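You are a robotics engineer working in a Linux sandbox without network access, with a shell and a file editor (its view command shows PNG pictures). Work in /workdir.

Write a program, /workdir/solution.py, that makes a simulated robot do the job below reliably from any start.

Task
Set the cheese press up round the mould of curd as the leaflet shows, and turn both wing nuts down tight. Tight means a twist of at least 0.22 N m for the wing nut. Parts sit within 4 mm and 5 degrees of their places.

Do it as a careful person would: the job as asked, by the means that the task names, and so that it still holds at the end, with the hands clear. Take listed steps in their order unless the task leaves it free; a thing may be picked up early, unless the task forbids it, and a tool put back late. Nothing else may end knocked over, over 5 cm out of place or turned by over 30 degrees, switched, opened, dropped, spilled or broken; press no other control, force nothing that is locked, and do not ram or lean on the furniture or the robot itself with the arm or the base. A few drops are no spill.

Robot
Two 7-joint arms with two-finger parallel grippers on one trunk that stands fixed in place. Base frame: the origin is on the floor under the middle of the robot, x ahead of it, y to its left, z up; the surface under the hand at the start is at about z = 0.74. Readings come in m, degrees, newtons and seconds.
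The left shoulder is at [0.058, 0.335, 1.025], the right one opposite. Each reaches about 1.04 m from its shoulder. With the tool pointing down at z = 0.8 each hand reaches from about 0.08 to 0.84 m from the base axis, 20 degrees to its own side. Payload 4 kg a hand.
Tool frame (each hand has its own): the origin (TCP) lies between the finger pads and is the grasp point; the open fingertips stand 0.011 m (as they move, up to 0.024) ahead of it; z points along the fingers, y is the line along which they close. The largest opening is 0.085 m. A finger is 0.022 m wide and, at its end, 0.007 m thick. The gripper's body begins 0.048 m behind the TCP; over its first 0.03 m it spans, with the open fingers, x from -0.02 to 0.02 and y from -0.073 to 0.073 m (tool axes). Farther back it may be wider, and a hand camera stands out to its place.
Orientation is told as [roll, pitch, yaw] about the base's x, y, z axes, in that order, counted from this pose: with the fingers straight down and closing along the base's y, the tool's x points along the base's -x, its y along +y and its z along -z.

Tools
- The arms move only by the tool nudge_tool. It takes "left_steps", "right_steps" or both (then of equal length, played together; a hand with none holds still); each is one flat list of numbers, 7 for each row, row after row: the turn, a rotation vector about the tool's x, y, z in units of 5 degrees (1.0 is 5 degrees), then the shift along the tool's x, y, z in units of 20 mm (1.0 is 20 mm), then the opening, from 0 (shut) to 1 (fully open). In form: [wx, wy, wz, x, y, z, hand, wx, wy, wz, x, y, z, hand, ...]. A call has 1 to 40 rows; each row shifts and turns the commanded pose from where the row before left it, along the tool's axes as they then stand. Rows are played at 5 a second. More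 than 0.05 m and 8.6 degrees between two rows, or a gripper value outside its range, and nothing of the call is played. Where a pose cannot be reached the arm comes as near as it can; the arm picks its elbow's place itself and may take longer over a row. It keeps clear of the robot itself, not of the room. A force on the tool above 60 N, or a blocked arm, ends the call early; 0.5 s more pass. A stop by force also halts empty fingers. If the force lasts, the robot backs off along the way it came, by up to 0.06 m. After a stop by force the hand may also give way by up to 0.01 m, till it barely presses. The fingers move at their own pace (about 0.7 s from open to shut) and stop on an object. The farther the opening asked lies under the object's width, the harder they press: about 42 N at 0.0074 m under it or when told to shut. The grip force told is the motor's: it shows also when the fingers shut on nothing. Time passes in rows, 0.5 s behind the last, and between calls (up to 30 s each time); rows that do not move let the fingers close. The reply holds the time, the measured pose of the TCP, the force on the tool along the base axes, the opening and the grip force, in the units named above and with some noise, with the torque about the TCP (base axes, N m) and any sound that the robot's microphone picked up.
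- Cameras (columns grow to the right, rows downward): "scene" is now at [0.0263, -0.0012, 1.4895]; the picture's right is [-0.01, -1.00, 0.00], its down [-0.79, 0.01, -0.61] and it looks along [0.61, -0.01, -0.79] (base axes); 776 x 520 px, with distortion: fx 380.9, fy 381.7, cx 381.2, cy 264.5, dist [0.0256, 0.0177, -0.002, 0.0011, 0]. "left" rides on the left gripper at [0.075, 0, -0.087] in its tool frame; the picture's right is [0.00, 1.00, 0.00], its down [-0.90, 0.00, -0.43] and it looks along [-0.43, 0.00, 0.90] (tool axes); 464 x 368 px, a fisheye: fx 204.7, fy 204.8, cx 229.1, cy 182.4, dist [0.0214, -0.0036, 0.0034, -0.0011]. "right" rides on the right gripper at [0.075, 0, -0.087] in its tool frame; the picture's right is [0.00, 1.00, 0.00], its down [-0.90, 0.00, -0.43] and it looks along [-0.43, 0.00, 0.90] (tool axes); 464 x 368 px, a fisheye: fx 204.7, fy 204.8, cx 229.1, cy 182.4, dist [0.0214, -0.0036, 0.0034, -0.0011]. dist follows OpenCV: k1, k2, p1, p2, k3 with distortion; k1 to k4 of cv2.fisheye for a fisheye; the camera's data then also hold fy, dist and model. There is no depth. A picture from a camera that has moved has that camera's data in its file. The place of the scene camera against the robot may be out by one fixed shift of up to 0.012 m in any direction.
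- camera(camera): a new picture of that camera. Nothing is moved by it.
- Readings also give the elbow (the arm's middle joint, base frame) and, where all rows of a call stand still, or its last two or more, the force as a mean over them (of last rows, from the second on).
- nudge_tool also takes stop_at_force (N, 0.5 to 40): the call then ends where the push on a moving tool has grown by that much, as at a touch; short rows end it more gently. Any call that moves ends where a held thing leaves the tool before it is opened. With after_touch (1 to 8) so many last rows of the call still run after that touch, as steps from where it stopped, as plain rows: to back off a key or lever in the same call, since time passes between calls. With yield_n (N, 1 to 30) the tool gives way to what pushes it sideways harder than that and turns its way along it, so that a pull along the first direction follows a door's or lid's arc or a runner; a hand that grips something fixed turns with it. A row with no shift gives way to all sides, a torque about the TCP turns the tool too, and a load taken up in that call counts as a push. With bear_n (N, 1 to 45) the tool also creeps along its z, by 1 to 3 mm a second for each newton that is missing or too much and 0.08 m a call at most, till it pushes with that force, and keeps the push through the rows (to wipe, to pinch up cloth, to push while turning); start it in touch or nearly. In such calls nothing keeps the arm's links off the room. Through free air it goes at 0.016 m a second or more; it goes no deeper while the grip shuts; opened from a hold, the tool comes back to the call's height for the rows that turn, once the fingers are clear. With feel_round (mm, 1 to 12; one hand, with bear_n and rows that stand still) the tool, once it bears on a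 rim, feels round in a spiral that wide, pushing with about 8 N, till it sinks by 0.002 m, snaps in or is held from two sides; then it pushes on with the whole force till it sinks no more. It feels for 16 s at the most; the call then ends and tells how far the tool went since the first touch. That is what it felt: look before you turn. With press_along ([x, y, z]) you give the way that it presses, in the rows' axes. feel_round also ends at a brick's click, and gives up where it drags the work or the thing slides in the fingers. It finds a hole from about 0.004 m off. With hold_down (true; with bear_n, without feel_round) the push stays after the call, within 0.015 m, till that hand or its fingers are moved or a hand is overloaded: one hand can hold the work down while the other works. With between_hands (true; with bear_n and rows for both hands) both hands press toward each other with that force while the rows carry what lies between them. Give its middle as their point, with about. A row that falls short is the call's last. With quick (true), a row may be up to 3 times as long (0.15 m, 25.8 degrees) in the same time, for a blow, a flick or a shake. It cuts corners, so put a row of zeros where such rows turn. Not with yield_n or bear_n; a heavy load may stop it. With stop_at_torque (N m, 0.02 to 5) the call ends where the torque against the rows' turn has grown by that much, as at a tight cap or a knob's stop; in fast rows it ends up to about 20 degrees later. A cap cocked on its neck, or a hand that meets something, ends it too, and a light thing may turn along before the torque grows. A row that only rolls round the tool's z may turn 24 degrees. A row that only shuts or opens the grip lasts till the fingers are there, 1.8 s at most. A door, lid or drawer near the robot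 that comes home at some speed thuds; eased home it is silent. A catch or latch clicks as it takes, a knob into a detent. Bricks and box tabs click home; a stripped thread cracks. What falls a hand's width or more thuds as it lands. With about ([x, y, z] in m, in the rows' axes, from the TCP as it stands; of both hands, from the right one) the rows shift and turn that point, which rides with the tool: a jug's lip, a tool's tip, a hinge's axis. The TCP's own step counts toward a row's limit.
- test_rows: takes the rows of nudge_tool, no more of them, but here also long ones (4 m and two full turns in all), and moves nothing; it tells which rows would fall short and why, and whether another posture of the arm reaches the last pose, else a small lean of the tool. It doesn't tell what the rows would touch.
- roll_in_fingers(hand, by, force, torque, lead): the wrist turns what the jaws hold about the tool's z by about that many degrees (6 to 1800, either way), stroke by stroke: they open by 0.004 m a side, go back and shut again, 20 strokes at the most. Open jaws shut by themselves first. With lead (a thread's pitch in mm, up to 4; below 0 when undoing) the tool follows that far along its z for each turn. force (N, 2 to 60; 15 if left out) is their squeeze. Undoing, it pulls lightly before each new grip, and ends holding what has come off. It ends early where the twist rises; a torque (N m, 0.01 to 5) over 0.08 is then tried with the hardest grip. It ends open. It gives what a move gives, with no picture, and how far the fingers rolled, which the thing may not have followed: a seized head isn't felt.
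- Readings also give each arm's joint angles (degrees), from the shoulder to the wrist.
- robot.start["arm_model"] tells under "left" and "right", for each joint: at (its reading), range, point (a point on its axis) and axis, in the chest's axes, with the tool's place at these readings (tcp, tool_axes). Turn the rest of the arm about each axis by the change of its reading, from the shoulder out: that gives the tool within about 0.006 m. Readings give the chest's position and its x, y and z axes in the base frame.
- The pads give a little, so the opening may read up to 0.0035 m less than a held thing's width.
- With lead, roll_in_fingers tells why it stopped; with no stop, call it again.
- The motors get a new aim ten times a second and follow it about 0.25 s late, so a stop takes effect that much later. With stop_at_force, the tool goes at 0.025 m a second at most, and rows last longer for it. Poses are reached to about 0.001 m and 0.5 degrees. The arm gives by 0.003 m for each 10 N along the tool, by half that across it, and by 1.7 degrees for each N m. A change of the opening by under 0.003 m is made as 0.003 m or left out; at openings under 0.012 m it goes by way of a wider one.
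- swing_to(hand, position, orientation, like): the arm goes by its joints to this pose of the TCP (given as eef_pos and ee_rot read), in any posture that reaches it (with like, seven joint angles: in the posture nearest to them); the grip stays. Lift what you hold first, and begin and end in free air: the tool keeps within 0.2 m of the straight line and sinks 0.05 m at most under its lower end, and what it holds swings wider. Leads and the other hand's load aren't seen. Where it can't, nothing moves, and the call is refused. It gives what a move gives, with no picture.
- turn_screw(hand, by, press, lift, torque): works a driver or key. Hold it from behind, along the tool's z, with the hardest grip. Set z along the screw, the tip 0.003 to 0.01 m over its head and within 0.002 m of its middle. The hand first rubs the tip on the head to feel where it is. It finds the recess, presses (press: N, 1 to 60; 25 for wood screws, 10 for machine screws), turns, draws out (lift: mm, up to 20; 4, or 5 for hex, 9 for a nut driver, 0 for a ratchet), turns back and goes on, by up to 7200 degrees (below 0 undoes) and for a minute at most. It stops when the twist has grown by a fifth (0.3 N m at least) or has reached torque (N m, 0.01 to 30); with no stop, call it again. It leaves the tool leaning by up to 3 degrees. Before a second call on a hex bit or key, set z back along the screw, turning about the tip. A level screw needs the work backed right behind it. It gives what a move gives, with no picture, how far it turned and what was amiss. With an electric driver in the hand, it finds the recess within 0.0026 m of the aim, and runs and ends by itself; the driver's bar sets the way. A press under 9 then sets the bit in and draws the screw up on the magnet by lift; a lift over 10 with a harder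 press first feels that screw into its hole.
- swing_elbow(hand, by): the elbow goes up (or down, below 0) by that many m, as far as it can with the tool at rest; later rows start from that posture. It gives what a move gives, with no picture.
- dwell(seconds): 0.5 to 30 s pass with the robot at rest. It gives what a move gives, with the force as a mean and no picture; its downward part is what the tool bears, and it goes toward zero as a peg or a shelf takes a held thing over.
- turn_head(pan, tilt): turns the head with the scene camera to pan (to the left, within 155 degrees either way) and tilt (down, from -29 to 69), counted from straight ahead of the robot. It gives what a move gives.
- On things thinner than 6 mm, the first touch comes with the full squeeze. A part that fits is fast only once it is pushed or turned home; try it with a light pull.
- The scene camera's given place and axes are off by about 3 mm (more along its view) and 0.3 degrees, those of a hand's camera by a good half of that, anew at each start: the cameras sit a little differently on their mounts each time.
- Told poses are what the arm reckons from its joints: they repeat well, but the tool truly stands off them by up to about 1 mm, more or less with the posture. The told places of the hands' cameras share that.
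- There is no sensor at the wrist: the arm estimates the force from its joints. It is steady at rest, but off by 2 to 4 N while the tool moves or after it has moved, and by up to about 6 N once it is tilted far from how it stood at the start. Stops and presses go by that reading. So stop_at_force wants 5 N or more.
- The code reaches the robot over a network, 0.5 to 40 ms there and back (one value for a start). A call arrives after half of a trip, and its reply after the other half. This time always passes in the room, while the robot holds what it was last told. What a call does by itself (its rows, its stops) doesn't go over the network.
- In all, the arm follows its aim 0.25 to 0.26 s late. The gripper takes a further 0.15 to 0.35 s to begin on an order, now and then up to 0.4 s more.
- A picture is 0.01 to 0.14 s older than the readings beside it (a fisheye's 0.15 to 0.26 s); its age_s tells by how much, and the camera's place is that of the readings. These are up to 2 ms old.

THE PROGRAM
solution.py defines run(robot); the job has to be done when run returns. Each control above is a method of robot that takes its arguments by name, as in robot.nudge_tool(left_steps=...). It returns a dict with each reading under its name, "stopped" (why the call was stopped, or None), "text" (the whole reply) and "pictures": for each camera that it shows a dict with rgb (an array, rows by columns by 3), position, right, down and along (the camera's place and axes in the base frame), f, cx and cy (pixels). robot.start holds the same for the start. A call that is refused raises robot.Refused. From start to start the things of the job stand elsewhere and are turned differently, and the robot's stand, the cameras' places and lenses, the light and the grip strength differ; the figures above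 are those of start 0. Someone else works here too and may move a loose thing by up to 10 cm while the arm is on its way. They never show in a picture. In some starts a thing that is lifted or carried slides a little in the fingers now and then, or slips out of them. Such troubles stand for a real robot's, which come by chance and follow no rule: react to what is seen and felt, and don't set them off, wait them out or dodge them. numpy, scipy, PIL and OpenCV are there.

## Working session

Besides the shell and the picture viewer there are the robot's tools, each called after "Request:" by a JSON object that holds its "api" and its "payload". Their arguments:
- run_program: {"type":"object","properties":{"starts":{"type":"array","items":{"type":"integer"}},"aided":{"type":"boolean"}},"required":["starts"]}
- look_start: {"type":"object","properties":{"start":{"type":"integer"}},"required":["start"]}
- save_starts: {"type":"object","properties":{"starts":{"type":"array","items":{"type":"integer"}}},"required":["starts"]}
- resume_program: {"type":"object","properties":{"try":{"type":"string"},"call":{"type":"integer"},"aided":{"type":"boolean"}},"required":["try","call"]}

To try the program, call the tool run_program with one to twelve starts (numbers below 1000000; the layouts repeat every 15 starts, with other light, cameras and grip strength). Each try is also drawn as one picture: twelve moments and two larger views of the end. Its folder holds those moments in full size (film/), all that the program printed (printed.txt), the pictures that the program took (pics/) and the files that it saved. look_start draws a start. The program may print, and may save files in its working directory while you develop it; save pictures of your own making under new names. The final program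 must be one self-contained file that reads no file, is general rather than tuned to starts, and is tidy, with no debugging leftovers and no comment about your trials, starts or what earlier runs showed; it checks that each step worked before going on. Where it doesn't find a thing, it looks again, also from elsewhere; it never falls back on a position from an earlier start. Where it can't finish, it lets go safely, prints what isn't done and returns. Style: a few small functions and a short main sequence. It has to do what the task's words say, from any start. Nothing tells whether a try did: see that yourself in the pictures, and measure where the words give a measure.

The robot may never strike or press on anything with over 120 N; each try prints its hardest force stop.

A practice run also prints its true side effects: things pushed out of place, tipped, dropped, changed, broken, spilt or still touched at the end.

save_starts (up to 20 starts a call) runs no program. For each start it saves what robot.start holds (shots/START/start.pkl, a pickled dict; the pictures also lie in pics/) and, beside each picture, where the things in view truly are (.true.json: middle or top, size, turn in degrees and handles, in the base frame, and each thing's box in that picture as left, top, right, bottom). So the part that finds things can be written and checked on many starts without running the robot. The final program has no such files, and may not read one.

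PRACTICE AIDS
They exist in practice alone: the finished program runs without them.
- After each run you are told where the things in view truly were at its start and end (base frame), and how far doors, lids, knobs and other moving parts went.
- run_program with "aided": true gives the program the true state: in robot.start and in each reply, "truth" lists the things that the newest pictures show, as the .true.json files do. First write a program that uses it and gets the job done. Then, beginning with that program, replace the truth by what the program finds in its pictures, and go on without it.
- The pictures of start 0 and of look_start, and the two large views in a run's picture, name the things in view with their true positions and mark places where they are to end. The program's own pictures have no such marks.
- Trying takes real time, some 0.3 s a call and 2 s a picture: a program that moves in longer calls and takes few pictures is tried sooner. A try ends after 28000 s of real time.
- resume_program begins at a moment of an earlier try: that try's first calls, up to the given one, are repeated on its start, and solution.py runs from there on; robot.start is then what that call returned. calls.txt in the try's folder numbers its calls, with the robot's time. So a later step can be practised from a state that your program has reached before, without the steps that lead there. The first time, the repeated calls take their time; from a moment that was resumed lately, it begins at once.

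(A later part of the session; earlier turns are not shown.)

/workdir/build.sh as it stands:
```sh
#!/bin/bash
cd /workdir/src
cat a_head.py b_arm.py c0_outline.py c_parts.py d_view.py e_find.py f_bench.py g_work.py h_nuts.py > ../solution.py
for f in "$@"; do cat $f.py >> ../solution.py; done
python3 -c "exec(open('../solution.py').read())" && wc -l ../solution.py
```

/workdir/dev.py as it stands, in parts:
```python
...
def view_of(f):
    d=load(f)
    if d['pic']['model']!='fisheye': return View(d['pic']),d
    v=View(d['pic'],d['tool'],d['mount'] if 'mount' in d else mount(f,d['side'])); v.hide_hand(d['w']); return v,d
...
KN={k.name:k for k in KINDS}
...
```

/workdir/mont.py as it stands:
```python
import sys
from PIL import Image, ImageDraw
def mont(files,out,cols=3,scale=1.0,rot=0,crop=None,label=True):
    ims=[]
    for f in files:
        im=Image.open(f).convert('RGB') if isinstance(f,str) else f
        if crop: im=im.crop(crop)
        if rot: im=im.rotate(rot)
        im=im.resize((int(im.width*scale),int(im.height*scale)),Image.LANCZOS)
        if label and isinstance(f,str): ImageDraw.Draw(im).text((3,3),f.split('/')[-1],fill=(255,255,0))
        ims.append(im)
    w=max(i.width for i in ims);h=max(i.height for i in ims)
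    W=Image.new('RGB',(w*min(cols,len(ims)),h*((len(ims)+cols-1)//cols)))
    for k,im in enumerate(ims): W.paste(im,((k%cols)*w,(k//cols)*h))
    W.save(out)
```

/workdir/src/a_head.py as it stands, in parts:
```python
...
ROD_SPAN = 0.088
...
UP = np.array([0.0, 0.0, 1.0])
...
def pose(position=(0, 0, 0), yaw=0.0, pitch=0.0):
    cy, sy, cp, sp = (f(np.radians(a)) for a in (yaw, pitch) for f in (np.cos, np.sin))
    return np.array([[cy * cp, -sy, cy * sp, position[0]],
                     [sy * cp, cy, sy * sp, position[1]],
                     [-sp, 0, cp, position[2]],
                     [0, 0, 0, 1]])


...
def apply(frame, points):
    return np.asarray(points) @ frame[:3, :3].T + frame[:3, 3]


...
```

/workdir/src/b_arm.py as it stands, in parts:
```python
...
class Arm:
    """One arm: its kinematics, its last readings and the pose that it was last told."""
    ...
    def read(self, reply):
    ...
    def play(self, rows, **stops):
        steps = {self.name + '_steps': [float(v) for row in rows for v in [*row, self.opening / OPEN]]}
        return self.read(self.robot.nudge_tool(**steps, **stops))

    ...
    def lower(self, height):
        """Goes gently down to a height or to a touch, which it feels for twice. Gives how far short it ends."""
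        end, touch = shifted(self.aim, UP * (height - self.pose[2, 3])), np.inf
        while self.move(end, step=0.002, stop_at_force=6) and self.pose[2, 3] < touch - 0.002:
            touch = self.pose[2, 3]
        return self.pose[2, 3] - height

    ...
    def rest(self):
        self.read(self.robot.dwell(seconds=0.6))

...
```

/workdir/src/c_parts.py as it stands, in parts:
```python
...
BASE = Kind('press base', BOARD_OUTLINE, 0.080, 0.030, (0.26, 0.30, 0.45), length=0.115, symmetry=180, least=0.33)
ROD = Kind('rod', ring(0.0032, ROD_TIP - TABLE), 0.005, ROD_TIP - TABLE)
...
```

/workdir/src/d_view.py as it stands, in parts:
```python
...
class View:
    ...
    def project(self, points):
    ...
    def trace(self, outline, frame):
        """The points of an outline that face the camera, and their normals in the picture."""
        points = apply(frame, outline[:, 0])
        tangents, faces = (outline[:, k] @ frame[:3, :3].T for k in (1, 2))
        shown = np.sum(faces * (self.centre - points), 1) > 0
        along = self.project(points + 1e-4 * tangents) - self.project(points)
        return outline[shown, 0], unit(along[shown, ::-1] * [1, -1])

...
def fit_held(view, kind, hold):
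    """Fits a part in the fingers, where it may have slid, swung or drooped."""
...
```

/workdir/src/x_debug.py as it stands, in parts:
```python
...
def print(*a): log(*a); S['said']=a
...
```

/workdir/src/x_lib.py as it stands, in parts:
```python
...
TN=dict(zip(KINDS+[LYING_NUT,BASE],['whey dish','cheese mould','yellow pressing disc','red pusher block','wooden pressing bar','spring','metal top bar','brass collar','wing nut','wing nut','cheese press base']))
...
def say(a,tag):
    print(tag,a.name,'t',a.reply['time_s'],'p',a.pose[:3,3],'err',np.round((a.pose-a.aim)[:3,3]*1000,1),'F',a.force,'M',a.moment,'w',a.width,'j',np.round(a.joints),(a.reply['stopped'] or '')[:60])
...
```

```bash
cd /workdir; cat runs/017_start2/log.txt | cut -c1-170 | sed -n 1,400p | grep -n -A45 "plan wooden" | head -70; sed -n 160,175p runs/017_start2/calls.txt | cut -c1-200
```

```text
59:238 plan wooden bar right cost 0 from [0.42 0.14] h 96 tilt 20 to [ 0.61 -0.05] h 90 tilt 20
60-248    v19 find wooden bar  0.59 [0.419 0.142] err [-1.7 -0.7  0. ] truetilt 0 yaw 0.6
61-254    lower pick_up short -0.6 F [2.1 0.6 1.2] w 0.054 xy [419.8 137.9]
62-262    v20 held wooden bar m 0.56 vis 0.63 moved [-0.5  0.2 -0.3] tilt 0.1 err [-0.7 -0.8 -0.2] truetilt 0 yaw 0.4
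63-262    v20 tip rod m 0.20 vis 0.24 moved [-0.2 -0.1  0. ] tilt 0.0 err [-2.3  1.7]
64-264    v21 held wooden bar m 0.58 vis 0.64 moved [-0.4  0.5 -0.2] tilt 0.0 err [-1.3 -1.3 -0. ] truetilt 0 yaw -0.1
65-264    v21 sight_base press base m 0.74 vis 0.38 moved [-0.4 -0.8  0. ] tilt 0.0 err [-2.5  0.9  0. ] truetilt 0 yaw 0.1
66-264    v21 tip rod m 0.30 vis 1.00 moved [ 0.5 -0.3  0. ] tilt 0.0 err [-2.2  0.6]
67-272    lower work_in short 81.2 F [ 1.3 -0.5  1.8] w 0.0338 xy [607.4 -52.8]
68-284    lower work_in short 0.1 F [ 1.  -2.9  2.3] w 0.0338 xy [609.4 -54.1]
69-292    v22 inspect wooden bar m 0.48 vis 1.00 moved [ 0.6 -0.6  0. ] tilt 0.0 err [-1.9 -0.7  0. ] truetilt 0 yaw -0.2
70-292    v22 sight_base press base m 0.74 vis 0.87 moved [-0.3 -0.8  0. ] tilt 0.0 err [-2.8  0.   0. ] truetilt 0 yaw -0.0
71-292 PLACED wooden bar [  0.3  -0.9 114. ]
72-292 plan spring left cost 0 from [0.68 0.33] h 60 tilt 25 to [0.61 0.04] h -120 tilt 25
73-309    v23 find spring  0.64 [0.68  0.332] err [-0.5  0.5  0. ] truetilt 0
74-314    lower pick_up short 0.1 F [-0.2 -0.4  2.7] w 0.0389 xy [678.5 328.7]
75-318 STOP stopped in row 5 (left hand): the held thing left the tool; the commanded pose is now the measured one
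76-318 Trying again: the left arm was stopped in row 5 (left hand): the held thing left the tool; the commanded pose is now the measured one.
77-320 plan spring left cost 0 from [0.68 0.33] h 60 tilt 25 to [0.61 0.04] h -120 tilt 25
78-325    v24 find spring  0.63 [0.678 0.333] err [-0.7  1.3  0. ] truetilt 0
79-330    lower pick_up short 1.1 F [-0.5  0.9  2.3] w 0.0389 xy [675.6 329.1]
80-347    v25 held spring m 0.54 vis 0.93 moved [-0.2  0.1  0.1] tilt 0.7 err [-0.1 -0.4  1.2] truetilt 0
81-347    v25 sight_base press base m 0.79 vis 0.79 moved [2.3 0.  0. ] tilt 0.0 err [-0.6  0.1  0. ] truetilt 0 yaw -0.0
82-347    v25 tip rod m 0.86 vis 1.00 moved [ 0.5 -0.3  0. ] tilt 0.0 err [-0.  -0.2]
83-350    v26 held spring m 0.55 vis 0.92 moved [-0.1 -0.3  0. ] tilt 0.2 err [-0.5 -0.1  1.8] truetilt 0
84-350    v26 sight_base press base m 0.80 vis 0.77 moved [0.1 0.  0. ] tilt 0.0 err [-0.4  0.1  0. ] truetilt 0 yaw 0.0
85-350    v26 tip rod m 0.85 vis 1.00 moved [ 0.4 -0.6  0. ] tilt 0.0 err [-0.1 -0.5]
86-361    lower work_in short -0.5 F [0.3 0.8 3. ] w 0.0184 xy [611.6  40.9]
87-368    v27 inspect spring m 0.60 vis 1.00 moved [-1.5 -1.4  0. ] tilt 0.0 err [-1.   0.7  1. ] truetilt 0
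88-368    v27 sight_base press base m 0.79 vis 0.86 moved [-0.3 -0.3  0. ] tilt 0.0 err [-0.7 -0.2  0. ] truetilt 0 yaw -0.0
89-368 PLACED spring [ 86.9   1.3 132. ]
90-368 plan spring right cost 0 from [ 0.58 -0.39] h -75 tilt 25 to [ 0.61 -0.14] h 90 tilt 25
91-388    v28 find spring  0.68 [ 0.579 -0.384] err [-0.8  2.   0. ] truetilt 0
92-394    lower pick_up short -0.2 F [ 0.3 -0.1  0.2] w 0.0392 xy [ 578.3 -379.8]
93-412    v29 held spring m 0.48 vis 0.93 moved [-0.5  0.3  0.1] tilt 0.1 err [-0.9 -0.3 -0.2] truetilt 0
94-412    v29 sight_base press base m 0.74 vis 0.86 moved [-1.9 -0.1  0. ] tilt 0.0 err [-2.7 -0.3  0. ] truetilt 0 yaw 0.0
95-412    v29 tip rod m 0.81 vis 1.00 moved [1.  0.1 0. ] tilt 0.0 err [-1.7 -0.1]
96-414    v30 held spring m 0.50 vis 0.94 moved [-0.6  0.2  0.1] tilt 0.3 err [-0.6 -0.7  0.1] truetilt 0
97-414    v30 sight_base press base m 0.76 vis 0.82 moved [0.2 0.5 0. ] tilt 0.0 err [-2.5  0.2  0. ] truetilt 0 yaw 0.0
98-414    v30 tip rod m 0.77 vis 1.00 moved [ 1.1 -0.4  0. ] tilt 0.0 err [-1.3 -0.2]
99-426    lower work_in short -0.4 F [ 2.2 -0.1  1.3] w 0.0191 xy [ 609.2 -142. ]
100-432    v31 inspect spring m 0.58 vis 1.00 moved [-0.3  1.6  0. ] tilt 0.0 err [-1.7 -0.2  0. ] truetilt 0
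101-432    v31 sight_base press base m 0.73 vis 0.87 moved [ 0.  -0.4  0. ] tilt 0.0 err [-2.4 -0.2  0. ] truetilt 0 yaw -0.2
102-432 PLACED spring [-86.   -0.1 132. ]
103-432 plan metal bar left cost 0 from [ 0.44 -0.12] h -91 tilt 20 to [ 0.61 -0.05] h -90 tilt 20
104-447    v32 find metal bar  0.88 [ 0.444 -0.122] err [-0.1 -0.8  0. ] truetilt 0 yaw -0.4
160 264.5 s dwell
161 264.5 s camera
162 266.1 s nudge_tool
163 266.8 s nudge_tool
164 267.5 s nudge_tool
165 268.2 s nudge_tool
166 268.9 s nudge_tool
167 270.6 s nudge_tool
168 271.8 s nudge_tool
169 272.5 s nudge_tool
170 273.2 s nudge_tool
171 273.9 s nudge_tool
172 274.6 s nudge_tool
173 275.5 s nudge_tool
174 284.0 s nudge_tool
175 285.2 s nudge_tool
```

```bash
cd /workdir; cat runs/017_start5/log.txt | cut -c1-170 | grep -n -A35 "plan metal" | head -50; sed -n 278,290p runs/017_start5/calls.txt | cut -c1-200; cat u10.py; cat dev.py; cat vw.py
```

```text
101:418 plan metal bar right cost 1 from [ 0.54 -0.34] h -72 tilt 20 to [ 0.71 -0.05] h 90 tilt 20
102-434    v31 find metal bar  0.80 [ 0.543 -0.341] err [-0.5  0.7  0. ] truetilt 0 yaw 0.1
103-440    lower pick_up short 0.0 F [-0.1 -0.9  0.6] w 0.0484 xy [ 542.2 -337.7]
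104-455    v32 held metal bar m 0.73 vis 0.66 moved [-0.6  1.5 -0.1] tilt 0.4 err [-0.6 -1.8  1.5] truetilt 0 yaw -0.3
105-455    v32 tip rod m 0.19 vis 1.00 moved [-0.2 -0.3  0. ] tilt 0.0 err [-1.3  0.8]
106-458    v33 held metal bar m 0.75 vis 0.66 moved [-0.5  1.7  0. ] tilt 0.2 err [-0.8 -1.6  1.1] truetilt 0 yaw -0.3
107-458    v33 sight_base press base m 0.73 vis 0.33 moved [ 0.3 -0.4  0. ] tilt 0.0 err [-1.3  0.7  0. ] truetilt 0 yaw 0.1
108-458    v33 tip rod m 0.35 vis 1.00 moved [-0.4 -0.2  0. ] tilt 0.0 err [-1.8  0.6]
109-468    lower work_in short 8.2 F [ 0.1 -3.2 -0.3] w 0.028 xy [709.1 -56.2]
110-474    lower work_in short 8.0 F [-1.5 -3.3 -1.3] w 0.028 xy [710.1 -56.4]
111-481    lower work_in short 8.3 F [-0.5 -1.8 -1.6] w 0.028 xy [709.3 -56. ]
112-488    lower work_in short 8.0 F [ 1.9 -2.1 -1.2] w 0.028 xy [708.5 -56.1]
113-495    lower work_in short 7.3 F [-1.7 -3.5 -1.7] w 0.028 xy [710.7 -55.6]
114-501    lower work_in short 3.0 F [ 1.6 -3.3 -0.2] w 0.028 xy [708.7 -55.5]
115-506    lower work_in short 0.5 F [ 1.8 -1.2 -1. ] w 0.028 xy [709.  -55.5]
116-512    v34 inspect metal bar m 0.62 vis 1.00 moved [-1.2 -1.2  0. ] tilt 0.0 err [-1.5 -0.5  0. ] truetilt 0 yaw -0.2
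117-512    v34 sight_base press base m 0.72 vis 0.86 moved [-0.7  0.8  0. ] tilt 0.0 err [-2.   1.5  0. ] truetilt 0 yaw -0.3
118-512 PLACED metal bar [ -2.    0.5 164. ]
119-512 plan brass collar left cost 0 from [0.63 0.25] h 60 tilt 25 to [0.71 0.04] h -75 tilt 25
120-530    v35 find brass collar  0.84 [0.634 0.254] err [0.1 0.2 0.5] truetilt 0
121-535    lower pick_up short 0.5 F [ 2.3 -1.  -1.4] w 0.0408 xy [631.8 250.3]
122-552    v36 held brass collar m 0.54 vis 0.92 moved [ 0.2 -1.1 -0.2] tilt 0.2 err [ 0.8 -1.4  1.1] truetilt 1
123-552    v36 sight_base press base m 0.70 vis 0.81 moved [2.2 0.3 0. ] tilt 0.0 err [0.2 1.8 0. ] truetilt 0 yaw -0.1
124-552    v36 tip rod m 0.39 vis 1.00 moved [-0.2 -0.4  0. ] tilt 0.0 err [0.1 1.3]
125-554    v37 held brass collar m 0.59 vis 0.92 moved [ 0.1 -0.2 -0. ] tilt 0.1 err [ 0.8 -0.1  0.9] truetilt 1
126-554    v37 sight_base press base m 0.71 vis 0.82 moved [-0.4 -0.1  0. ] tilt 0.0 err [-0.2  1.7  0. ] truetilt 0 yaw -0.1
127-554    v37 tip rod m 0.50 vis 1.00 moved [-0.5 -0.3  0. ] tilt 0.0 err [-0.6  1.4]
128-563    lower work_in short 0.2 F [ 2.5 -1.7 -1.1] w 0.0208 xy [708.8  44. ]
129-569    v38 inspect brass collar m 0.58 vis 1.00 moved [-0.3 -0.1  0. ] tilt 0.0 err [-0.3  0.6  0.5] truetilt 0
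130-569    v38 sight_base press base m 0.70 vis 0.86 moved [0.3 0.4 0. ] tilt 0.0 err [0.1 2.1 0. ] truetilt 0 yaw -0.1
131-569 PLACED brass collar [ 87.5   0.6 174. ]
132-569 plan brass collar right cost 0 from [ 0.61 -0.49] h -75 tilt 25 to [ 0.71 -0.14] h 90 tilt 25
133-585    v39 find brass collar  0.59 [ 0.606 -0.492] err [-0.5  0.1  0.5] truetilt 0
134-591    lower pick_up short -1.4 F [ 1.6 -1.7  0.7] w 0.0408 xy [ 604.6 -487.9]
135-607    v40 held brass collar m 0.57 vis 0.95 moved [-0.6  0.7 -0.1] tilt 0.1 err [-0.4 -1.1 -0.4] truetilt 0
136-607    v40 sight_base press base m 0.73 vis 0.87 moved [-2.2 -0.3  0. ] tilt 0.0 err [-2.1  1.8  0. ] truetilt 0 yaw -0.1
278 458.0 s camera
279 459.5 s nudge_tool
280 460.2 s nudge_tool
281 460.9 s nudge_tool
282 461.7 s nudge_tool
283 462.4 s nudge_tool
284 466.4 s nudge_tool
285 467.8 s nudge_tool
286 468.5 s nudge_tool
287 469.2 s nudge_tool
288 469.9 s nudge_tool
289 470.7 s nudge_tool
290 471.4 s nudge_tool
exec(open('dev.py').read())
import sys
seen=set()
for f in sorted(glob.glob(sys.argv[1])):
    v,d=view_of(f); key=(f.split('/')[1],tuple(np.round(v.centre,2)),d['kind'])
    if key in seen: continue
    seen.add(key); kind=KN[d['kind']]; b=bench_of(d)
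    part=min(b.loose,key=lambda p:np.linalg.norm(p.place-d['source'][:3,3])); b.loose.remove(part)
    c=b.chart(v,b.press()+b.loose); sp=c.spots(kind); ex=[c.examine(s) for s in sp]
    T=[to_part(t) for t in d['truth'] if t['name']==TN[kind]]
    print(tag(f),[(round(float(s.score),2),round(float(e.score),2),round(min([np.linalg.norm((e.place-t.place)[:2]) for t in T]+[9])*1000,1)) for s,e in zip(sp,ex)],c.table_colour.round())
import glob,pickle,time
exec(''.join(open(f'/workdir/src/{n}.py').read() for n in ('a_head','b_arm','c0_outline','c_parts','d_view','e_find','f_bench','g_work','h_nuts','x_lib')))
from PIL import Image, ImageDraw
from mont import mont
def load(f): return pickle.load(open(f,'rb'))
def draw(view,items,half=None,s=4,label='',size=300):
    uv=np.vstack([view.project(apply(fr,view.trace(o,fr)[0])) for o,fr in items[:1]])
    c=(uv.max(0)+uv.min(0))/2; h=half or (uv.max(0)-uv.min(0)).max()/2+10
    x0,y0=np.round(c-h).astype(int); n=int(2*h); s=size/n
    im=Image.fromarray(view.picture['rgb']).crop((x0,y0,x0+n,y0+n)).resize((size,size),Image.BICUBIC); d=ImageDraw.Draw(im)
    for (o,fr),col in zip(items,((255,0,0),(0,255,255),(255,255,0))):
        for u,v in (view.project(apply(fr,view.trace(o,fr)[0]))-[x0,y0]+0.5)*s: d.ellipse([u-1,v-1,u+1,v+1],fill=col)
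    d.text((2,2),label,fill=(255,255,0)); return im
FLAT=[0.005,0.005,0,0,0,0.1]
def calib(views,base,tips=True):
    def scene(x):
        b=moved(base,np.r_[x[6:8],0,0,0,x[8]])
        return [(v.mount(x[:6]),BOARD_OUTLINE,b) for v in views]
    x=adjust(scene,[.002]*3+[.0005]*3+[.01,.01,.05])
    return x
class R: pass
_cal={}
def mount(run,side):
    s=int(run.split('start')[1].split('/')[0])
    if (s,side) not in _cal:
        r=R(); r.start=pickle.load(open(f'/workdir/shots/{s}/start.pkl','rb')); a=Arm(r,side); _cal[s,side]=mount_error_of(r.start['pictures'][side],a.pose)
    return _cal[s,side]
def view_of(f):
    d=load(f)
    if d['pic']['model']!='fisheye': return View(d['pic']),d
    v=View(d['pic'],d['tool'],d['mount'] if 'mount' in d else mount(f,d['side'])); v.hide_hand(d['w']); return v,d
def ortho(v,c,z,half,n=500,g=0.6):
    s=np.linspace(half,-half,n); X,Y=np.meshgrid(s,s,indexing='ij')
    im=cv2.remap(v.rgb,*[a.astype('float32') for a in np.moveaxis(v.project(np.stack([X+c[0],Y+c[1],0*X+z],-1)),-1,0)],cv2.INTER_CUBIC)
    return Image.fromarray((255*np.clip(im/255,0,1)**g).astype('uint8'))
KN={k.name:k for k in KINDS}
def bench_of(d):
    b=Bench.__new__(Bench); b.base=d['base']; b.placed=[Part(KN[n],f) for n,f in d['placed']]; b.loose=[Part(LYING_NUT if l else KN[n],f) for n,l,f in d['loose']]; b.clutter=np.zeros((0,4)); return b
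def tag(f): return f.split('/')[1].replace('start','s')+' '+f.split('/')[2][:12]
import pickle,glob,sys,numpy as np
from PIL import Image, ImageDraw
from mont import mont
def load(f): return pickle.load(open(f,'rb'))
def im(f,crop=None,s=1.0):
    i=Image.fromarray(load(f)['pic']['rgb'])
    if crop: i=i.crop(crop)
    i=i.resize((int(i.width*s),int(i.height*s)),Image.BICUBIC)
    ImageDraw.Draw(i).text((3,3),f.split('/')[-1],fill=(255,255,0))
    return i
if __name__=='__main__':
    fs=sum([sorted(glob.glob(g)) for g in sys.argv[1].split(',')],[])
    s=float(sys.argv[2]) if len(sys.argv)>2 else 1.0
    cols=int(sys.argv[3]) if len(sys.argv)>3 else 4
    crop=eval(sys.argv[4]) if len(sys.argv)>4 else None
    mont([im(f,crop,s) for f in fs],'pics/a.png',cols)
```

```bash
cd /workdir; cat u7.py; cat > w1.py <<'E'
exec(open('dev.py').read())
import sys
ims=[]
for f in sum([sorted(glob.glob(g)) for g in sys.argv[1].split(',')],[]):
    v,d=view_of(f); kind=KN[d['kind']]
    held,m=fit_held(v,kind,d['hold'])
    t=[t for t in d['truth'] if t['name']==TN[kind]][0]
    tr=pose(np.array(t['centre'])-UP*kind.height/2,t['yaw'])
    B=[t for t in d['truth'] if t['name']==TN[BASE]]
    im=Image.fromarray(v.picture['rgb']).resize((464*3,368*3),Image.BICUBIC); dr=ImageDraw.Draw(im)
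    items=[(kind.outline,held,(255,0,0)),(kind.outline,tr,(0,255,255))]
    for x in (ROD_SPAN,-ROD_SPAN): items.append((ROD.outline,d['base']@pose([x,0,0]),(255,255,0)))
    for o,fr,col in items:
        for u,w in (v.project(apply(fr,v.trace(o,fr)[0]))+0.5)*3: dr.ellipse([u-1,w-1,u+1,w+1],fill=col)
    ims.append(im.crop((350,150,1100,1000)))
    print(f,m,(held-tr)[:3,3]*1000,t)
mont(ims,'pics/a.png',2)
E
python3 w1.py 'runs/017_start2/v021*,runs/017_start5/v033*'
```

```text
exec(open('dev.py').read())
import sys
from collections import defaultdict
R_=defaultdict(list); ims=[]
def nominal(kind,hold): return min((h for h,_ in holds(kind)),key=lambda h:np.linalg.norm((h-hold)[:3,:3])+30*np.linalg.norm((h-hold)[:3,3]))
for f in sorted(sum([glob.glob(g) for g in sys.argv[1].split(',')],[])):
    v,d=view_of(f); kind=KN[d['kind']]; hold=nominal(kind,d['hold']); prior=d['tool']@np.linalg.inv(hold)
    if prior[2,3]>0.956: continue
    b=bench_of(d); held,m=fit_held(v,kind,hold)
    v.hide(bulk(Part(kind,held))); c=v.clear.copy()
    for p in b.stack(): v.hide(bulk(p))
    b.base,mb=fit_flat(v,Part(BASE,b.base),0.007,np.arange(-3,3.1)); v.clear=c
    c=apply(held,[0,0,kind.height/2]); L=[t for t in d['truth'] if t['name']==TN[kind] and np.linalg.norm(c-t['centre'])<0.02]; B=[t for t in d['truth'] if t['name']==TN[BASE]]
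    if not L or not B: continue
    A=prior[:3,:3]; e=(c-L[0]['centre']); eb=(b.base[:3,3]-B[0]['centre'])*[1,1,0]; out=np.r_[(e-eb)@A*1000,m,np.degrees(np.arccos(held[2,2])),L[0]['tilt'],(held-prior)[:3,3]@A*1000]
    s=''
    if kind.entry==ROD_TIP:
        rod=min(b.rods(),key=lambda p:np.linalg.norm(p.place-v.centre)); fr,mt=fit(v,ROD.outline,rod.frame,(.002,.002,0),[.0007,.0007,0,0,0,0]); s=f'tip {np.round((fr-rod.frame)[:3,3]@A*1000,1)[:2]} {mt:.2f}'
        ims.append(draw(v,[(ROD.outline,rod.frame),(ROD.outline,fr)],half=14,label=f'{tag(f)} m{mt:.2f}',size=190))
    R_[kind.name].append(out)
    if len(sys.argv)>2: print(tag(f),d['side'][0],'rel',out[:3].round(1),f'm {m:.2f} tilt {out[4]:.1f}/{out[5]:.0f} mv',out[6:].round(1),s)
for k,X in R_.items(): X=np.array(X); print(f'{k:14}',len(X),'mean',X[:,:3].mean(0).round(1),'sd',X[:,:3].std(0).round(1),'max',abs(X[:,:3]).max(0).round(1),'m',X[:,3].min().round(2))
mont(ims[:48],'pics/a.png',8)
runs/017_start2/v021_bar_sight.pkl 0.5758133 [-1.2949 -1.2883 -0.0323] {'name': 'wooden pressing bar', 'centre': [0.581, 0.005, 0.957], 'size': [0.216, 0.034, 0.018], 'yaw': -90.0, 'tilt': 0, 'foot_top_z': [0.947, 0.966]}
runs/017_start5/v033_bar_sight.pkl 0.74602973 [-0.8213 -1.6139  1.1473] {'name': 'metal top bar', 'centre': [0.684, 0.007, 0.952], 'size': [0.216, 0.028, 0.01], 'yaw': -90.0, 'tilt': 0, 'foot_top_z': [0.947, 0.957]}
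```

View /workdir/pics/a.png

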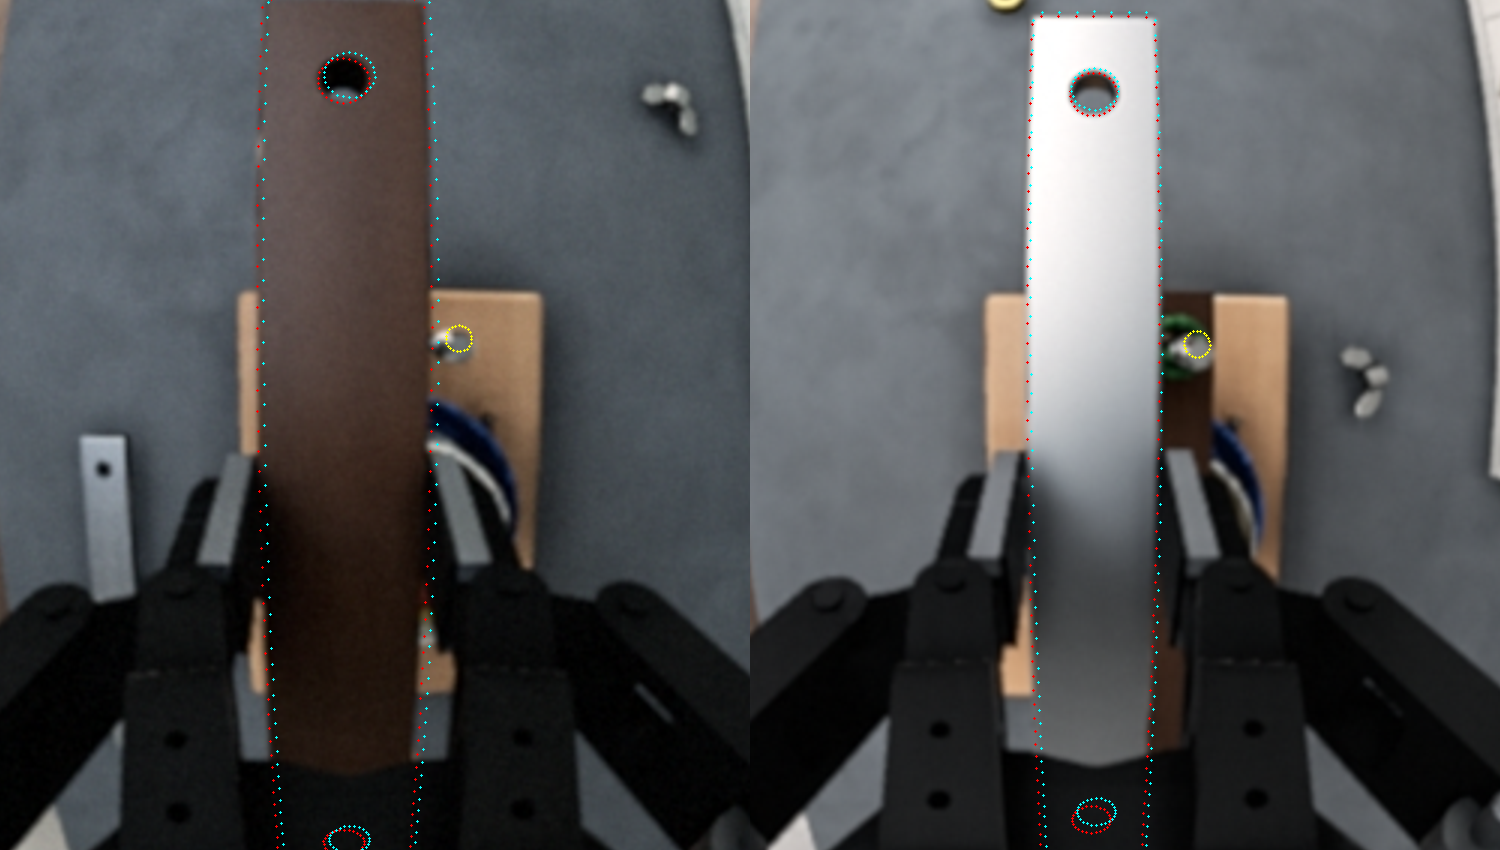

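```bash
cd /workdir; cat src/x_nut.py | head -40; python3 u7.py 'runs/017*/v*sight*,runs/016*/v*sight*' 1 | grep -v "^017.*_\(dish\|moul\|disc\|bloc\)" | cut -c1-150 | grep "bar\|mean"
```

```text
def still(a):
    a.read(a.robot.dwell(seconds=0.6)); return a.moment[2]
def run(robot):
    arms=[Arm(robot,'left'),Arm(robot,'right')]
    for a,y in zip(arms,(0.088,-0.088)):
        T=shot(a,'scene','scene'); c=np.array([0.61,y,0.94]); t=near(T,'wing nut',c); print(brief(t))
        mid=azimuth_of(c-a.shoulder)
        h=mid+110+((t['yaw']-mid-110+90)%180-90)
        z=0.930+0.003+fingertip(0.022)
        a.opening=0.05
        a.travel(tool_pose([0.61,y,z+0.05],mid,0))
        a.move(tool_pose([0.61,y,z+0.05],h,0),turn=22)
        a.settle(tool_pose([0.61,y,z],h,0)); say(a,'down')
        done=False
        for k in range(16):
            a.grip(0.022); p=a.aim[:3,3]
            if k<10:
                a.move(tool_pose(p,h-110,0),turn=23); a.move(tool_pose(p,h-219,0),turn=23)
                print(k,brief(near(a.reply['truth'],'wing nut',c)),a.reply['time_s'])
            else:
                for d in range(39,220,15):
                    a.move(tool_pose(p,h-d,0),turn=8); m1=still(a); w=a.width; t=near(a.reply['truth'],'wing nut',c); yaw=a.coordinates(a.pose)[3]
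                    a.grip(0.028); m2=still(a)
                    mb=near(a.reply['truth'],'metal top bar',c)
                    print(k,d,'dM',round(m1-m2,3),'m',m1,'w',w,'hand',round(yaw,1),t['yaw'],t['foot_top_z'],'bar',mb['yaw'],mb['tilt'],mb['centre'],a.force,a.reply.get('sound'))
                    if abs(m1-m2)>0.33: done=True; break
                    a.grip(0.022)
            a.grip(0.05)
            if done: break
            a.move(tool_pose(p,h-110,0),turn=23); a.move(tool_pose(p-UP*0.0006,h,0),turn=23)
        print(a.reply['text'])
        a.move(shifted(a.aim,UP*0.05)); T=shot(a,'nut_after')
        for t in T: print('   ',brief(t))
        a.park()
016_s0 v021_bar_sig r rel [-0.9 -0.9 -0.3] m 0.63 tilt 0.4/1 mv [-0.2 -0.5 -0.1] tip [0.1 0. ] 0.41
016_s0 v034_bar_sig r rel [-1.1 -0.9  0.6] m 0.76 tilt 0.1/1 mv [ 2.1 -0.5  0.1] tip [-0.7 -0.8] 0.64
016_s1 v114_bar_sig l rel [-0.6 -1.1 -1.1] m 0.68 tilt 0.2/0 mv [ 1.3  0.4 -0.2] tip [ 0.4 -0.4] 0.71
016_s1 v128_bar_sig r rel [-0.5 -0.7 -0.1] m 0.78 tilt 0.1/1 mv [ 0.7 -1.  -0. ] tip [-0.  -0.7] 0.77
016_s12 v021_bar_sig r rel [-0.5 -0.3  0.2] m 0.69 tilt 0.3/0 mv [1.  0.9 0.3] tip [-0.2 -0.2] 0.61
016_s3 v028_bar_sig l rel [-0.   0.   1.1] m 0.70 tilt 1.0/2 mv [ 0.   0.  -3.5] tip [ 0.5 -0.4] 0.65
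016_s3 v029_bar_sig l rel [-0.1 -0.1  0. ] m 0.70 tilt 0.5/1 mv [-0.2  0.1 -4.3] tip [ 0.1 -0.4] 0.59
016_s3 v041_bar_sig r rel [-2.7  0.   2.1] m 0.76 tilt 0.2/0 mv [1.2 0.3 0.5] tip [-0.6 -0.2] 0.60
017_s12 v021_bar_sig r rel [-1.  -0.   0.3] m 0.69 tilt 0.2/0 mv [-0.1  0.6  0.6] tip [-0.2  0.2] 0.71
017_s12 v022_bar_sig r rel [-1.1 -0.8 -0.2] m 0.70 tilt 0.9/1 mv [-0.2  0.7  0.7] tip [-0.5 -0.4] 0.54
017_s12 v023_bar_sig r rel [ 0.  -0.6 -0.5] m 0.68 tilt 0.9/1 mv [-0.2  0.5  0.5] tip [0.3 0.1] 0.67
017_s12 v024_bar_sig r rel [-0.6  1.7 -1.5] m 0.68 tilt 2.3/4 mv [-1.5  0.4  0.3] tip [0. 0.] 0.00
017_s12 v029_bar_sig r rel [-0.7 -0.3 -0.5] m 0.71 tilt 0.3/0 mv [0.  0.8 0.4] tip [0.2 0. ] 0.61
017_s12 v030_bar_sig r rel [-2.2 -0.2  0.2] m 0.71 tilt 0.4/0 mv [-0.3  0.8  0.4] tip [-0.1  0.2] 0.55
017_s12 v031_bar_sig r rel [-0.3 -0.6 -0.1] m 0.69 tilt 0.3/1 mv [-0.7  0.8  0.4] tip [ 0.2 -0.4] 0.38
017_s12 v032_bar_sig r rel [-0.9 -0.3 -0.2] m 0.69 tilt 0.6/0 mv [-0.2  0.9  0.4] tip [ 0.8 -0.1] 0.58
017_s12 v037_bar_sig r rel [-0.4 -0.8 -0.4] m 0.70 tilt 0.4/1 mv [0.3 0.9 0.5] tip [ 0.1 -0.4] 0.60
017_s12 v038_bar_sig r rel [-1.  -0.8 -0.4] m 0.69 tilt 0.7/1 mv [-0.3  0.5  0.6] tip [ 0.1 -0. ] 0.74
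017_s12 v039_bar_sig r rel [-1.5 -2.  -1. ] m 0.70 tilt 0.6/1 mv [-0.2  0.6  0.5] tip [-0.2  0.2] 0.81
017_s12 v040_bar_sig r rel [-0.7 -0.3 -0.2] m 0.69 tilt 0.6/0 mv [0.  0.8 0.7] tip [0. 0.] 0.00
017_s12 v045_bar_sig r rel [ 0.2 -0.4 -0. ] m 0.69 tilt 0.6/1 mv [0.5 0.6 0.7] tip [0.2 0.3] 0.67
017_s12 v046_bar_sig r rel [-0.6  0.2  0.2] m 0.69 tilt 0.3/0 mv [0.5 0.5 0.9] tip [ 0.2 -0.1] 0.65
017_s12 v047_bar_sig r rel [-1.4  0.6 -0.4] m 0.70 tilt 0.7/0 mv [0.4 0.4 0.8] tip [-0.1 -0.1] 0.23
017_s12 v048_bar_sig r rel [-0.  -1.1 -0.4] m 0.70 tilt 0.4/0 mv [0.3 0.5 0.9] tip [ 0.2 -0.4] 0.54
017_s12 v055_bar_sig l rel [-1.  -0.1 -0.4] m 0.65 tilt 0.2/0 mv [-0.8 -0.2 -0.8] tip [-0.5  0.1] 0.78
017_s12 v056_bar_sig l rel [-1.  -0.8 -2. ] m 0.71 tilt 2.5/3 mv [-1.1 -0.  -1.4] tip [ 0.4 -0.1] 0.16
017_s12 v057_bar_sig l rel [ 0.1 -1.3 -1.4] m 0.71 tilt 3.5/4 mv [-2.1 -0.2 -0.1] tip [0. 0.] 0.00
017_s12 v058_bar_sig l rel [-0.4  0.3 -1.3] m 0.69 tilt 1.0/0 mv [-2.  -0.1 -0.2] tip [0. 0.] 0.00
017_s2 v021_bar_sig r rel [-2.2 -1.2 -0. ] m 0.58 tilt 0.0/0 mv [ 0.5  0.4 -0.2] tip [-0.3 -0.5] 0.30
017_s2 v034_bar_sig l rel [-1.2  0.8  0.5] m 0.72 tilt 0.2/1 mv [-0.1  0.1  0.1] tip [-0.4  0.2] 0.84
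017_s3 v025_bar_sig l rel [ 0.9  0.4 -0.4] m 0.69 tilt 0.3/0 mv [ 0.3 -0.1  0. ] tip [0.2 0.2] 0.76
017_s5 v021_bar_sig r rel [-3.  -0.8  0.3] m 0.62 tilt 0.2/1 mv [ 0.3  0.5 -0.1] tip [-0.3  1.9] 0.42
017_s5 v033_bar_sig r rel [-2.3 -0.5  1.2] m 0.75 tilt 0.2/0 mv [ 1.7  0.6 -0. ] tip [-0.2  0.4] 0.35
017_s7 v023_bar_sig r rel [-1.  -0.1 -0. ] m 0.67 tilt 0.8/0 mv [0.1 1.  0.1] tip [-0.2 -0.5] 0.53
017_s7 v035_bar_sig r rel [-1.6  0.6  0.2] m 0.81 tilt 0.2/0 mv [ 1.1  0.8 -0.2] tip [-1.7 -0.2] 0.62
whey dish      10 mean [ 0.2  0.2 -0.7] sd [0.2 0.4 0.8] max [0.5 0.9 1.9] m 0.65
cheese mould   11 mean [-0.5 -0.8 -0.1] sd [0.5 0.6 0.4] max [1.4 1.8 0.8] m 0.73
pressing disc  10 mean [ 0.2 -0.   0.7] sd [0.3 0.5 0.4] max [0.7 1.2 1.4] m 0.54
pusher block   9 mean [-0.  -0.6  0.2] sd [0.8 1.1 0.8] max [1.5 2.6 1.3] m 0.56
wooden bar     29 mean [-0.8 -0.4 -0.4] sd [0.8 0.7 0.6] max [3. 2. 2.] m 0.58
spring         16 mean [-0.2 -0.2  0.3] sd [1.3 0.7 0.6] max [3.6 1.9 1.8] m 0.42
metal bar      6 mean [-1.6 -0.1  0.7] sd [0.7 0.6 0.7] max [2.7 0.9 2.1] m 0.72
brass collar   14 mean [-0.1 -0.3  0.4] sd [1.1 0.7 0.6] max [3.2 1.5 1.5] m 0.45
wing nut       7 mean [-0.5 -0.8  0.3] sd [1.2 0.5 0.7] max [2.6 1.4 1.5] m 0.33
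```

```bash
cd /workdir; cat > src/x_feel.py <<'E'
mount_error_of=lambda *a: None
def run(robot):
    robot.start.setdefault('pictures',{}); robot.start['pictures'].setdefault('right',None)
    a=Arm(robot,'right'); a.opening=0
    def tr(tag):
        T=a.robot.camera(camera='right')['truth']
        print(tag,[(t['name'][:6],t['centre'],t['yaw'],t['tilt']) for t in T if 'bar' in t['name'] or 'base' in t['name']])
    say(a,'start'); tr('start')
    down=(-a.pose[2,:3]).tolist()
    a.play([np.zeros(6)]*2,bear_n=9,feel_round=3,press_along=down)
    print(a.reply['text']); say(a,'felt'); tr('felt')
    a.rest(); say(a,'rest')
    a.aim=a.pose
    print(a.lower(a.pose[2,3]-0.003)); say(a,'low'); tr('low')
E
./build.sh x_lib x_feel
```

```text
1220 ../solution.py
```

Request:
{"api": "resume_program", "payload": {"try": "017_start2", "call": 168, "aided": true}}

```text
start 2: the program ran to its end; ended at 280 s after 6 calls; force stops 0; side effects: cp low is still touched; picture: runs/018_start2/film.png
truly, at the start (base frame, m): whey dish middle [0.661, 0.174, 0.75], turned 79.0 degrees; cheese mould middle [0.812, -0.476, 0.77], turned -138.0 degrees; yellow pressing disc middle [0.516, 0.145, 0.755], turned -86.0 degrees; red pusher block middle [0.614, -0.226, 0.758], turned -48.0 degrees; wooden pressing bar middle [0.421, 0.143, 0.749], turned -84.0 degrees; metal top bar middle [0.444, -0.121, 0.745], turned -90.0 degrees; spring middle [0.681, 0.332, 0.756], turned 10.0 degrees; brass collar middle [0.437, 0.352, 0.744], turned 36.0 degrees; spring middle [0.58, -0.386, 0.756], turned 158.0 degrees; brass collar middle [0.554, -0.251, 0.744], turned 175.0 degrees; wing nut middle [0.792, 0.191, 0.748], turned -33.0 degrees; wing nut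 middle [0.618, -0.52, 0.748], turned 176.0 degrees; cheese press base middle [0.61, -0.05, 0.838], turned -90.0 degrees
truly, at the end (base frame, m): whey dish middle [0.609, -0.05, 0.78], turned -53.0 degrees; cheese mould middle [0.608, -0.05, 0.804], turned -45.0 degrees; yellow pressing disc middle [0.609, -0.05, 0.823], turned -86.0 degrees; red pusher block middle [0.609, -0.05, 0.836], turned -123.0 degrees; wooden pressing bar middle [0.61, -0.049, 0.921], turned -90.0 degrees; metal top bar middle [0.444, -0.121, 0.745], turned -90.0 degrees; spring middle [0.681, 0.332, 0.756], turned 10.0 degrees; brass collar middle [0.437, 0.352, 0.744], turned 36.0 degrees; spring middle [0.58, -0.386, 0.756], turned 158.0 degrees; brass collar middle [0.554, -0.251, 0.744], turned 175.0 degrees; wing nut middle [0.792, 0.191, 0.748], turned -33.0 degrees; wing nut middle [0.618, -0.52, 0.748], turned 176.0 degrees; cheese press base middle [0.61, -0.05, 0.838], turned -90.0 degrees; leaflet middle [0.955, 0.207, 0.873], turned -89.0 degrees
start right t 271.8 p [ 0.6073 -0.0525  0.9653] err [0. 0. 0.] F [ 1.3 -0.5  1.8] M [-0.08  0.24  0.42] w 0.0338 j [ 16.  40.  -2.  67. -20.  67.  79.] stopped in row 3 (right hand): the force on the tool changed
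start [('wooden', [0.608, -0.048, 0.945], -90.0, 0), ('metal ', [0.444, -0.121, 0.745], -90.0, 0), ('cheese', [0.61, -0.05, 0.838], -90.0, 0)]
time_s: 278.2
left_eef_pos: [0.36, 0.4199, 1.0303]
left_ee_rot: [0.0, 0.2, -165.1]
left_force: [-1.2, -1.1, 0.4]
left_mean force: [-0.74, -1.25, 0.65]
left_moment: [0.21, -0.12, -0.04]
left_grip_width: 0.085
left_grip_force: 0.0
left_joint angles: [65.3, 8.3, 92.9, 109.1, -8.7, 71.4, 15.5]
left_elbow: [0.099, 0.2739, 1.4399]
right_eef_pos: [0.6091, -0.0542, 0.9404]
right_ee_rot: [0.6, 20.8, -89.3]
right_force: [2.8, -1.7, 1.3]
right_mean force: [0.69, -2.09, 5.81]
right_moment: [0.12, 0.29, 0.25]
right_grip_width: 0.0338
right_grip_force: 27.7
right_joint angles: [15.2, 41.4, -3.0, 69.3, -19.8, 64.0, 81.2]
right_elbow: [0.3301, -0.2619, 1.3411]
right joints allow a turn about the tool's z of: [280.0, -140.0]
the right tool went since the first touch: [0.0017, -0.0015, -0.0244]
chest position: [-0.0, -0.0, 1.0247]
chest axes: [[1.0, 0.0, 0.0], [0.0, 1.0, 0.0], [0.0, 0.0, 1.0]]
head pan, tilt: [-2.9, 53.3]
stopped in row 2 (right hand): it sank and bears again, or is held from two sides; the commanded pose is now the measured one
felt right t 278.2 p [ 0.6091 -0.0542  0.9404] err [0. 0. 0.] F [ 2.8 -1.7  1.3] M [0.12 0.29 0.25] w 0.0338 j [ 15.  41.  -3.  69. -20.  64.  81.] stopped in row 2 (right hand): it sank and bears again, or i
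felt [('wooden', [0.61, -0.049, 0.921], -90.0, 1), ('metal ', [0.444, -0.121, 0.745], -90.0, 0), ('cheese', [0.61, -0.05, 0.838], -90.0, 0)]
rest right t 279.4 p [ 0.6091 -0.0542  0.9404] err [0. 0. 0.] F [ 2.1 -1.1  0.7] M [0.04 0.3  0.23] w 0.0338 j [ 15.  41.  -3.  69. -20.  64.  81.] 
0.0030000000000000027
low right t 280.3 p [ 0.6093 -0.0542  0.9404] err [0.2 0.  3. ] F [ 0.8 -1.5  4.4] M [0.16 0.26 0.28] w 0.0338 j [ 15.  41.  -3.  69. -20.  64.  81.] 
low [('wooden', [0.61, -0.049, 0.921], -90.0, 1), ('metal ', [0.444, -0.121, 0.745], -90.0, 0), ('cheese', [0.61, -0.05, 0.838], -90.0, 0)]
```

Request:
{"api": "resume_program", "payload": {"try": "017_start5", "call": 285, "aided": true}}

```text
start 5: the program ran to its end; ended at 476 s after 6 calls; force stops 0; side effects: cp high is still touched; picture: runs/019_start5/film.png
truly, at the start (base frame, m): whey dish middle [0.773, 0.215, 0.75], turned -82.0 degrees; cheese mould middle [0.78, -0.393, 0.77], turned 16.0 degrees; yellow pressing disc middle [0.627, 0.149, 0.755], turned -81.0 degrees; red pusher block middle [0.638, -0.278, 0.758], turned 158.0 degrees; wooden pressing bar middle [0.514, 0.222, 0.749], turned 87.0 degrees; metal top bar middle [0.544, -0.342, 0.745], turned 108.0 degrees; spring middle [0.639, 0.311, 0.756], turned -144.0 degrees; brass collar middle [0.634, 0.254, 0.744], turned 64.0 degrees; spring middle [0.761, -0.3, 0.756], turned 29.0 degrees; brass collar middle [0.606, -0.492, 0.744], turned -48.0 degrees; wing nut middle [0.845, 0.02, 0.748], turned -70.0 degrees; wing nut middle [0.645, -0.379, 0.748], turned 79.0 degrees
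truly, at the end (base frame, m): whey dish middle [0.709, -0.049, 0.78], turned -175.0 degrees; cheese mould middle [0.709, -0.049, 0.804], turned 107.0 degrees; yellow pressing disc middle [0.71, -0.048, 0.823], turned -126.0 degrees; red pusher block middle [0.71, -0.049, 0.836], turned 100.0 degrees; wooden pressing bar middle [0.71, -0.049, 0.863], turned 90.0 degrees; metal top bar middle [0.709, -0.051, 0.909], turned -90.0 degrees; spring middle [0.71, 0.039, 0.888], turned 80.0 degrees; brass collar middle [0.634, 0.254, 0.744], turned 64.0 degrees; spring middle [0.711, -0.138, 0.888], turned 74.0 degrees; brass collar middle [0.606, -0.492, 0.744], turned -48.0 degrees; wing nut middle [0.845, 0.02, 0.748], turned -70.0 degrees; wing nut middle [0.645, -0.379, 0.748], turned 79.0 degrees; cheese press base middle [0.71, -0.05, 0.838], turned -90.0 degrees; leaflet middle [1.045, 0.167, 0.873], turned -90.0 degrees
start right t 467.8 p [ 0.7093 -0.0561  0.9405] err [0. 0. 0.] F [ 0.1 -3.2 -0.3] M [ 0.01  0.11 -0.06] w 0.028 j [ 14.  58.  -2.  35. -18.  82.  77.] stopped in row 4 (right hand): the force on the tool changed
start [('wooden', [0.71, -0.049, 0.863], 90.0, 0), ('metal ', [0.709, -0.049, 0.917], -90.0, 0), ('cheese', [0.71, -0.05, 0.838], -90.0, 0)]
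time_s: 473.5
left_eef_pos: [0.3598, 0.4201, 1.0304]
left_ee_rot: [0.0, 0.3, -164.9]
left_force: [1.7, -1.0, -1.4]
left_mean force: [1.91, -0.07, -1.74]
left_moment: [0.22, 0.29, -0.03]
left_grip_width: 0.0848
left_grip_force: 0.0
left_joint angles: [65.8, 8.0, 93.2, 109.2, -8.5, 71.2, 15.2]
left_elbow: [0.0981, 0.276, 1.441]
right_eef_pos: [0.709, -0.0579, 0.9322]
right_ee_rot: [0.4, 20.7, -89.9]
right_force: [-1.3, -1.4, -0.2]
right_mean force: [-0.38, -3.93, 4.66]
right_moment: [0.03, -0.17, -0.22]
right_grip_width: 0.028
right_grip_force: 27.7
right_joint angles: [13.3, 57.4, -2.4, 38.2, -18.2, 79.2, 78.1]
right_elbow: [0.406, -0.2539, 1.252]
right joints allow a turn about the tool's z of: [260.0, -110.0]
the right tool went since the first touch: [-0.0002, -0.0018, -0.0082]
chest position: [0.0002, -0.0002, 1.0247]
chest axes: [[1.0, 0.0, 0.0], [0.0, 1.0, 0.0], [0.0, 0.0, 1.0]]
head pan, tilt: [-6.2, 48.7]
stopped in row 2 (right hand): it sank and bears again, or is held from two sides; the commanded pose is now the measured one
felt right t 473.5 p [ 0.709  -0.0579  0.9322] err [0. 0. 0.] F [-1.3 -1.4 -0.2] M [ 0.03 -0.17 -0.22] w 0.028 j [ 13.  57.  -2.  38. -18.  79.  78.] stopped in row 2 (right hand): it sank and bears again, or i
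felt [('wooden', [0.71, -0.049, 0.863], 90.0, 0), ('metal ', [0.709, -0.051, 0.909], -90.0, 0), ('cheese', [0.71, -0.05, 0.838], -90.0, 0)]
rest right t 474.7 p [ 0.709  -0.058   0.9322] err [ 0.  -0.1  0. ] F [-1.2 -0.7 -0.4] M [ 0.04 -0.17 -0.23] w 0.028 j [ 13.  57.  -2.  38. -18.  79.  78.] 
0.0029000000000000137
low right t 475.6 p [ 0.7091 -0.058   0.9321] err [0.1 0.  2.9] F [-1.8 -1.1  2.7] M [ 0.06 -0.11 -0.22] w 0.028 j [ 13.  57.  -2.  38. -18.  79.  78.] 
low [('wooden', [0.71, -0.049, 0.863], 90.0, 0), ('metal ', [0.709, -0.051, 0.909], -90.0, 0), ('cheese', [0.71, -0.05, 0.838], -90.0, 0)]
```

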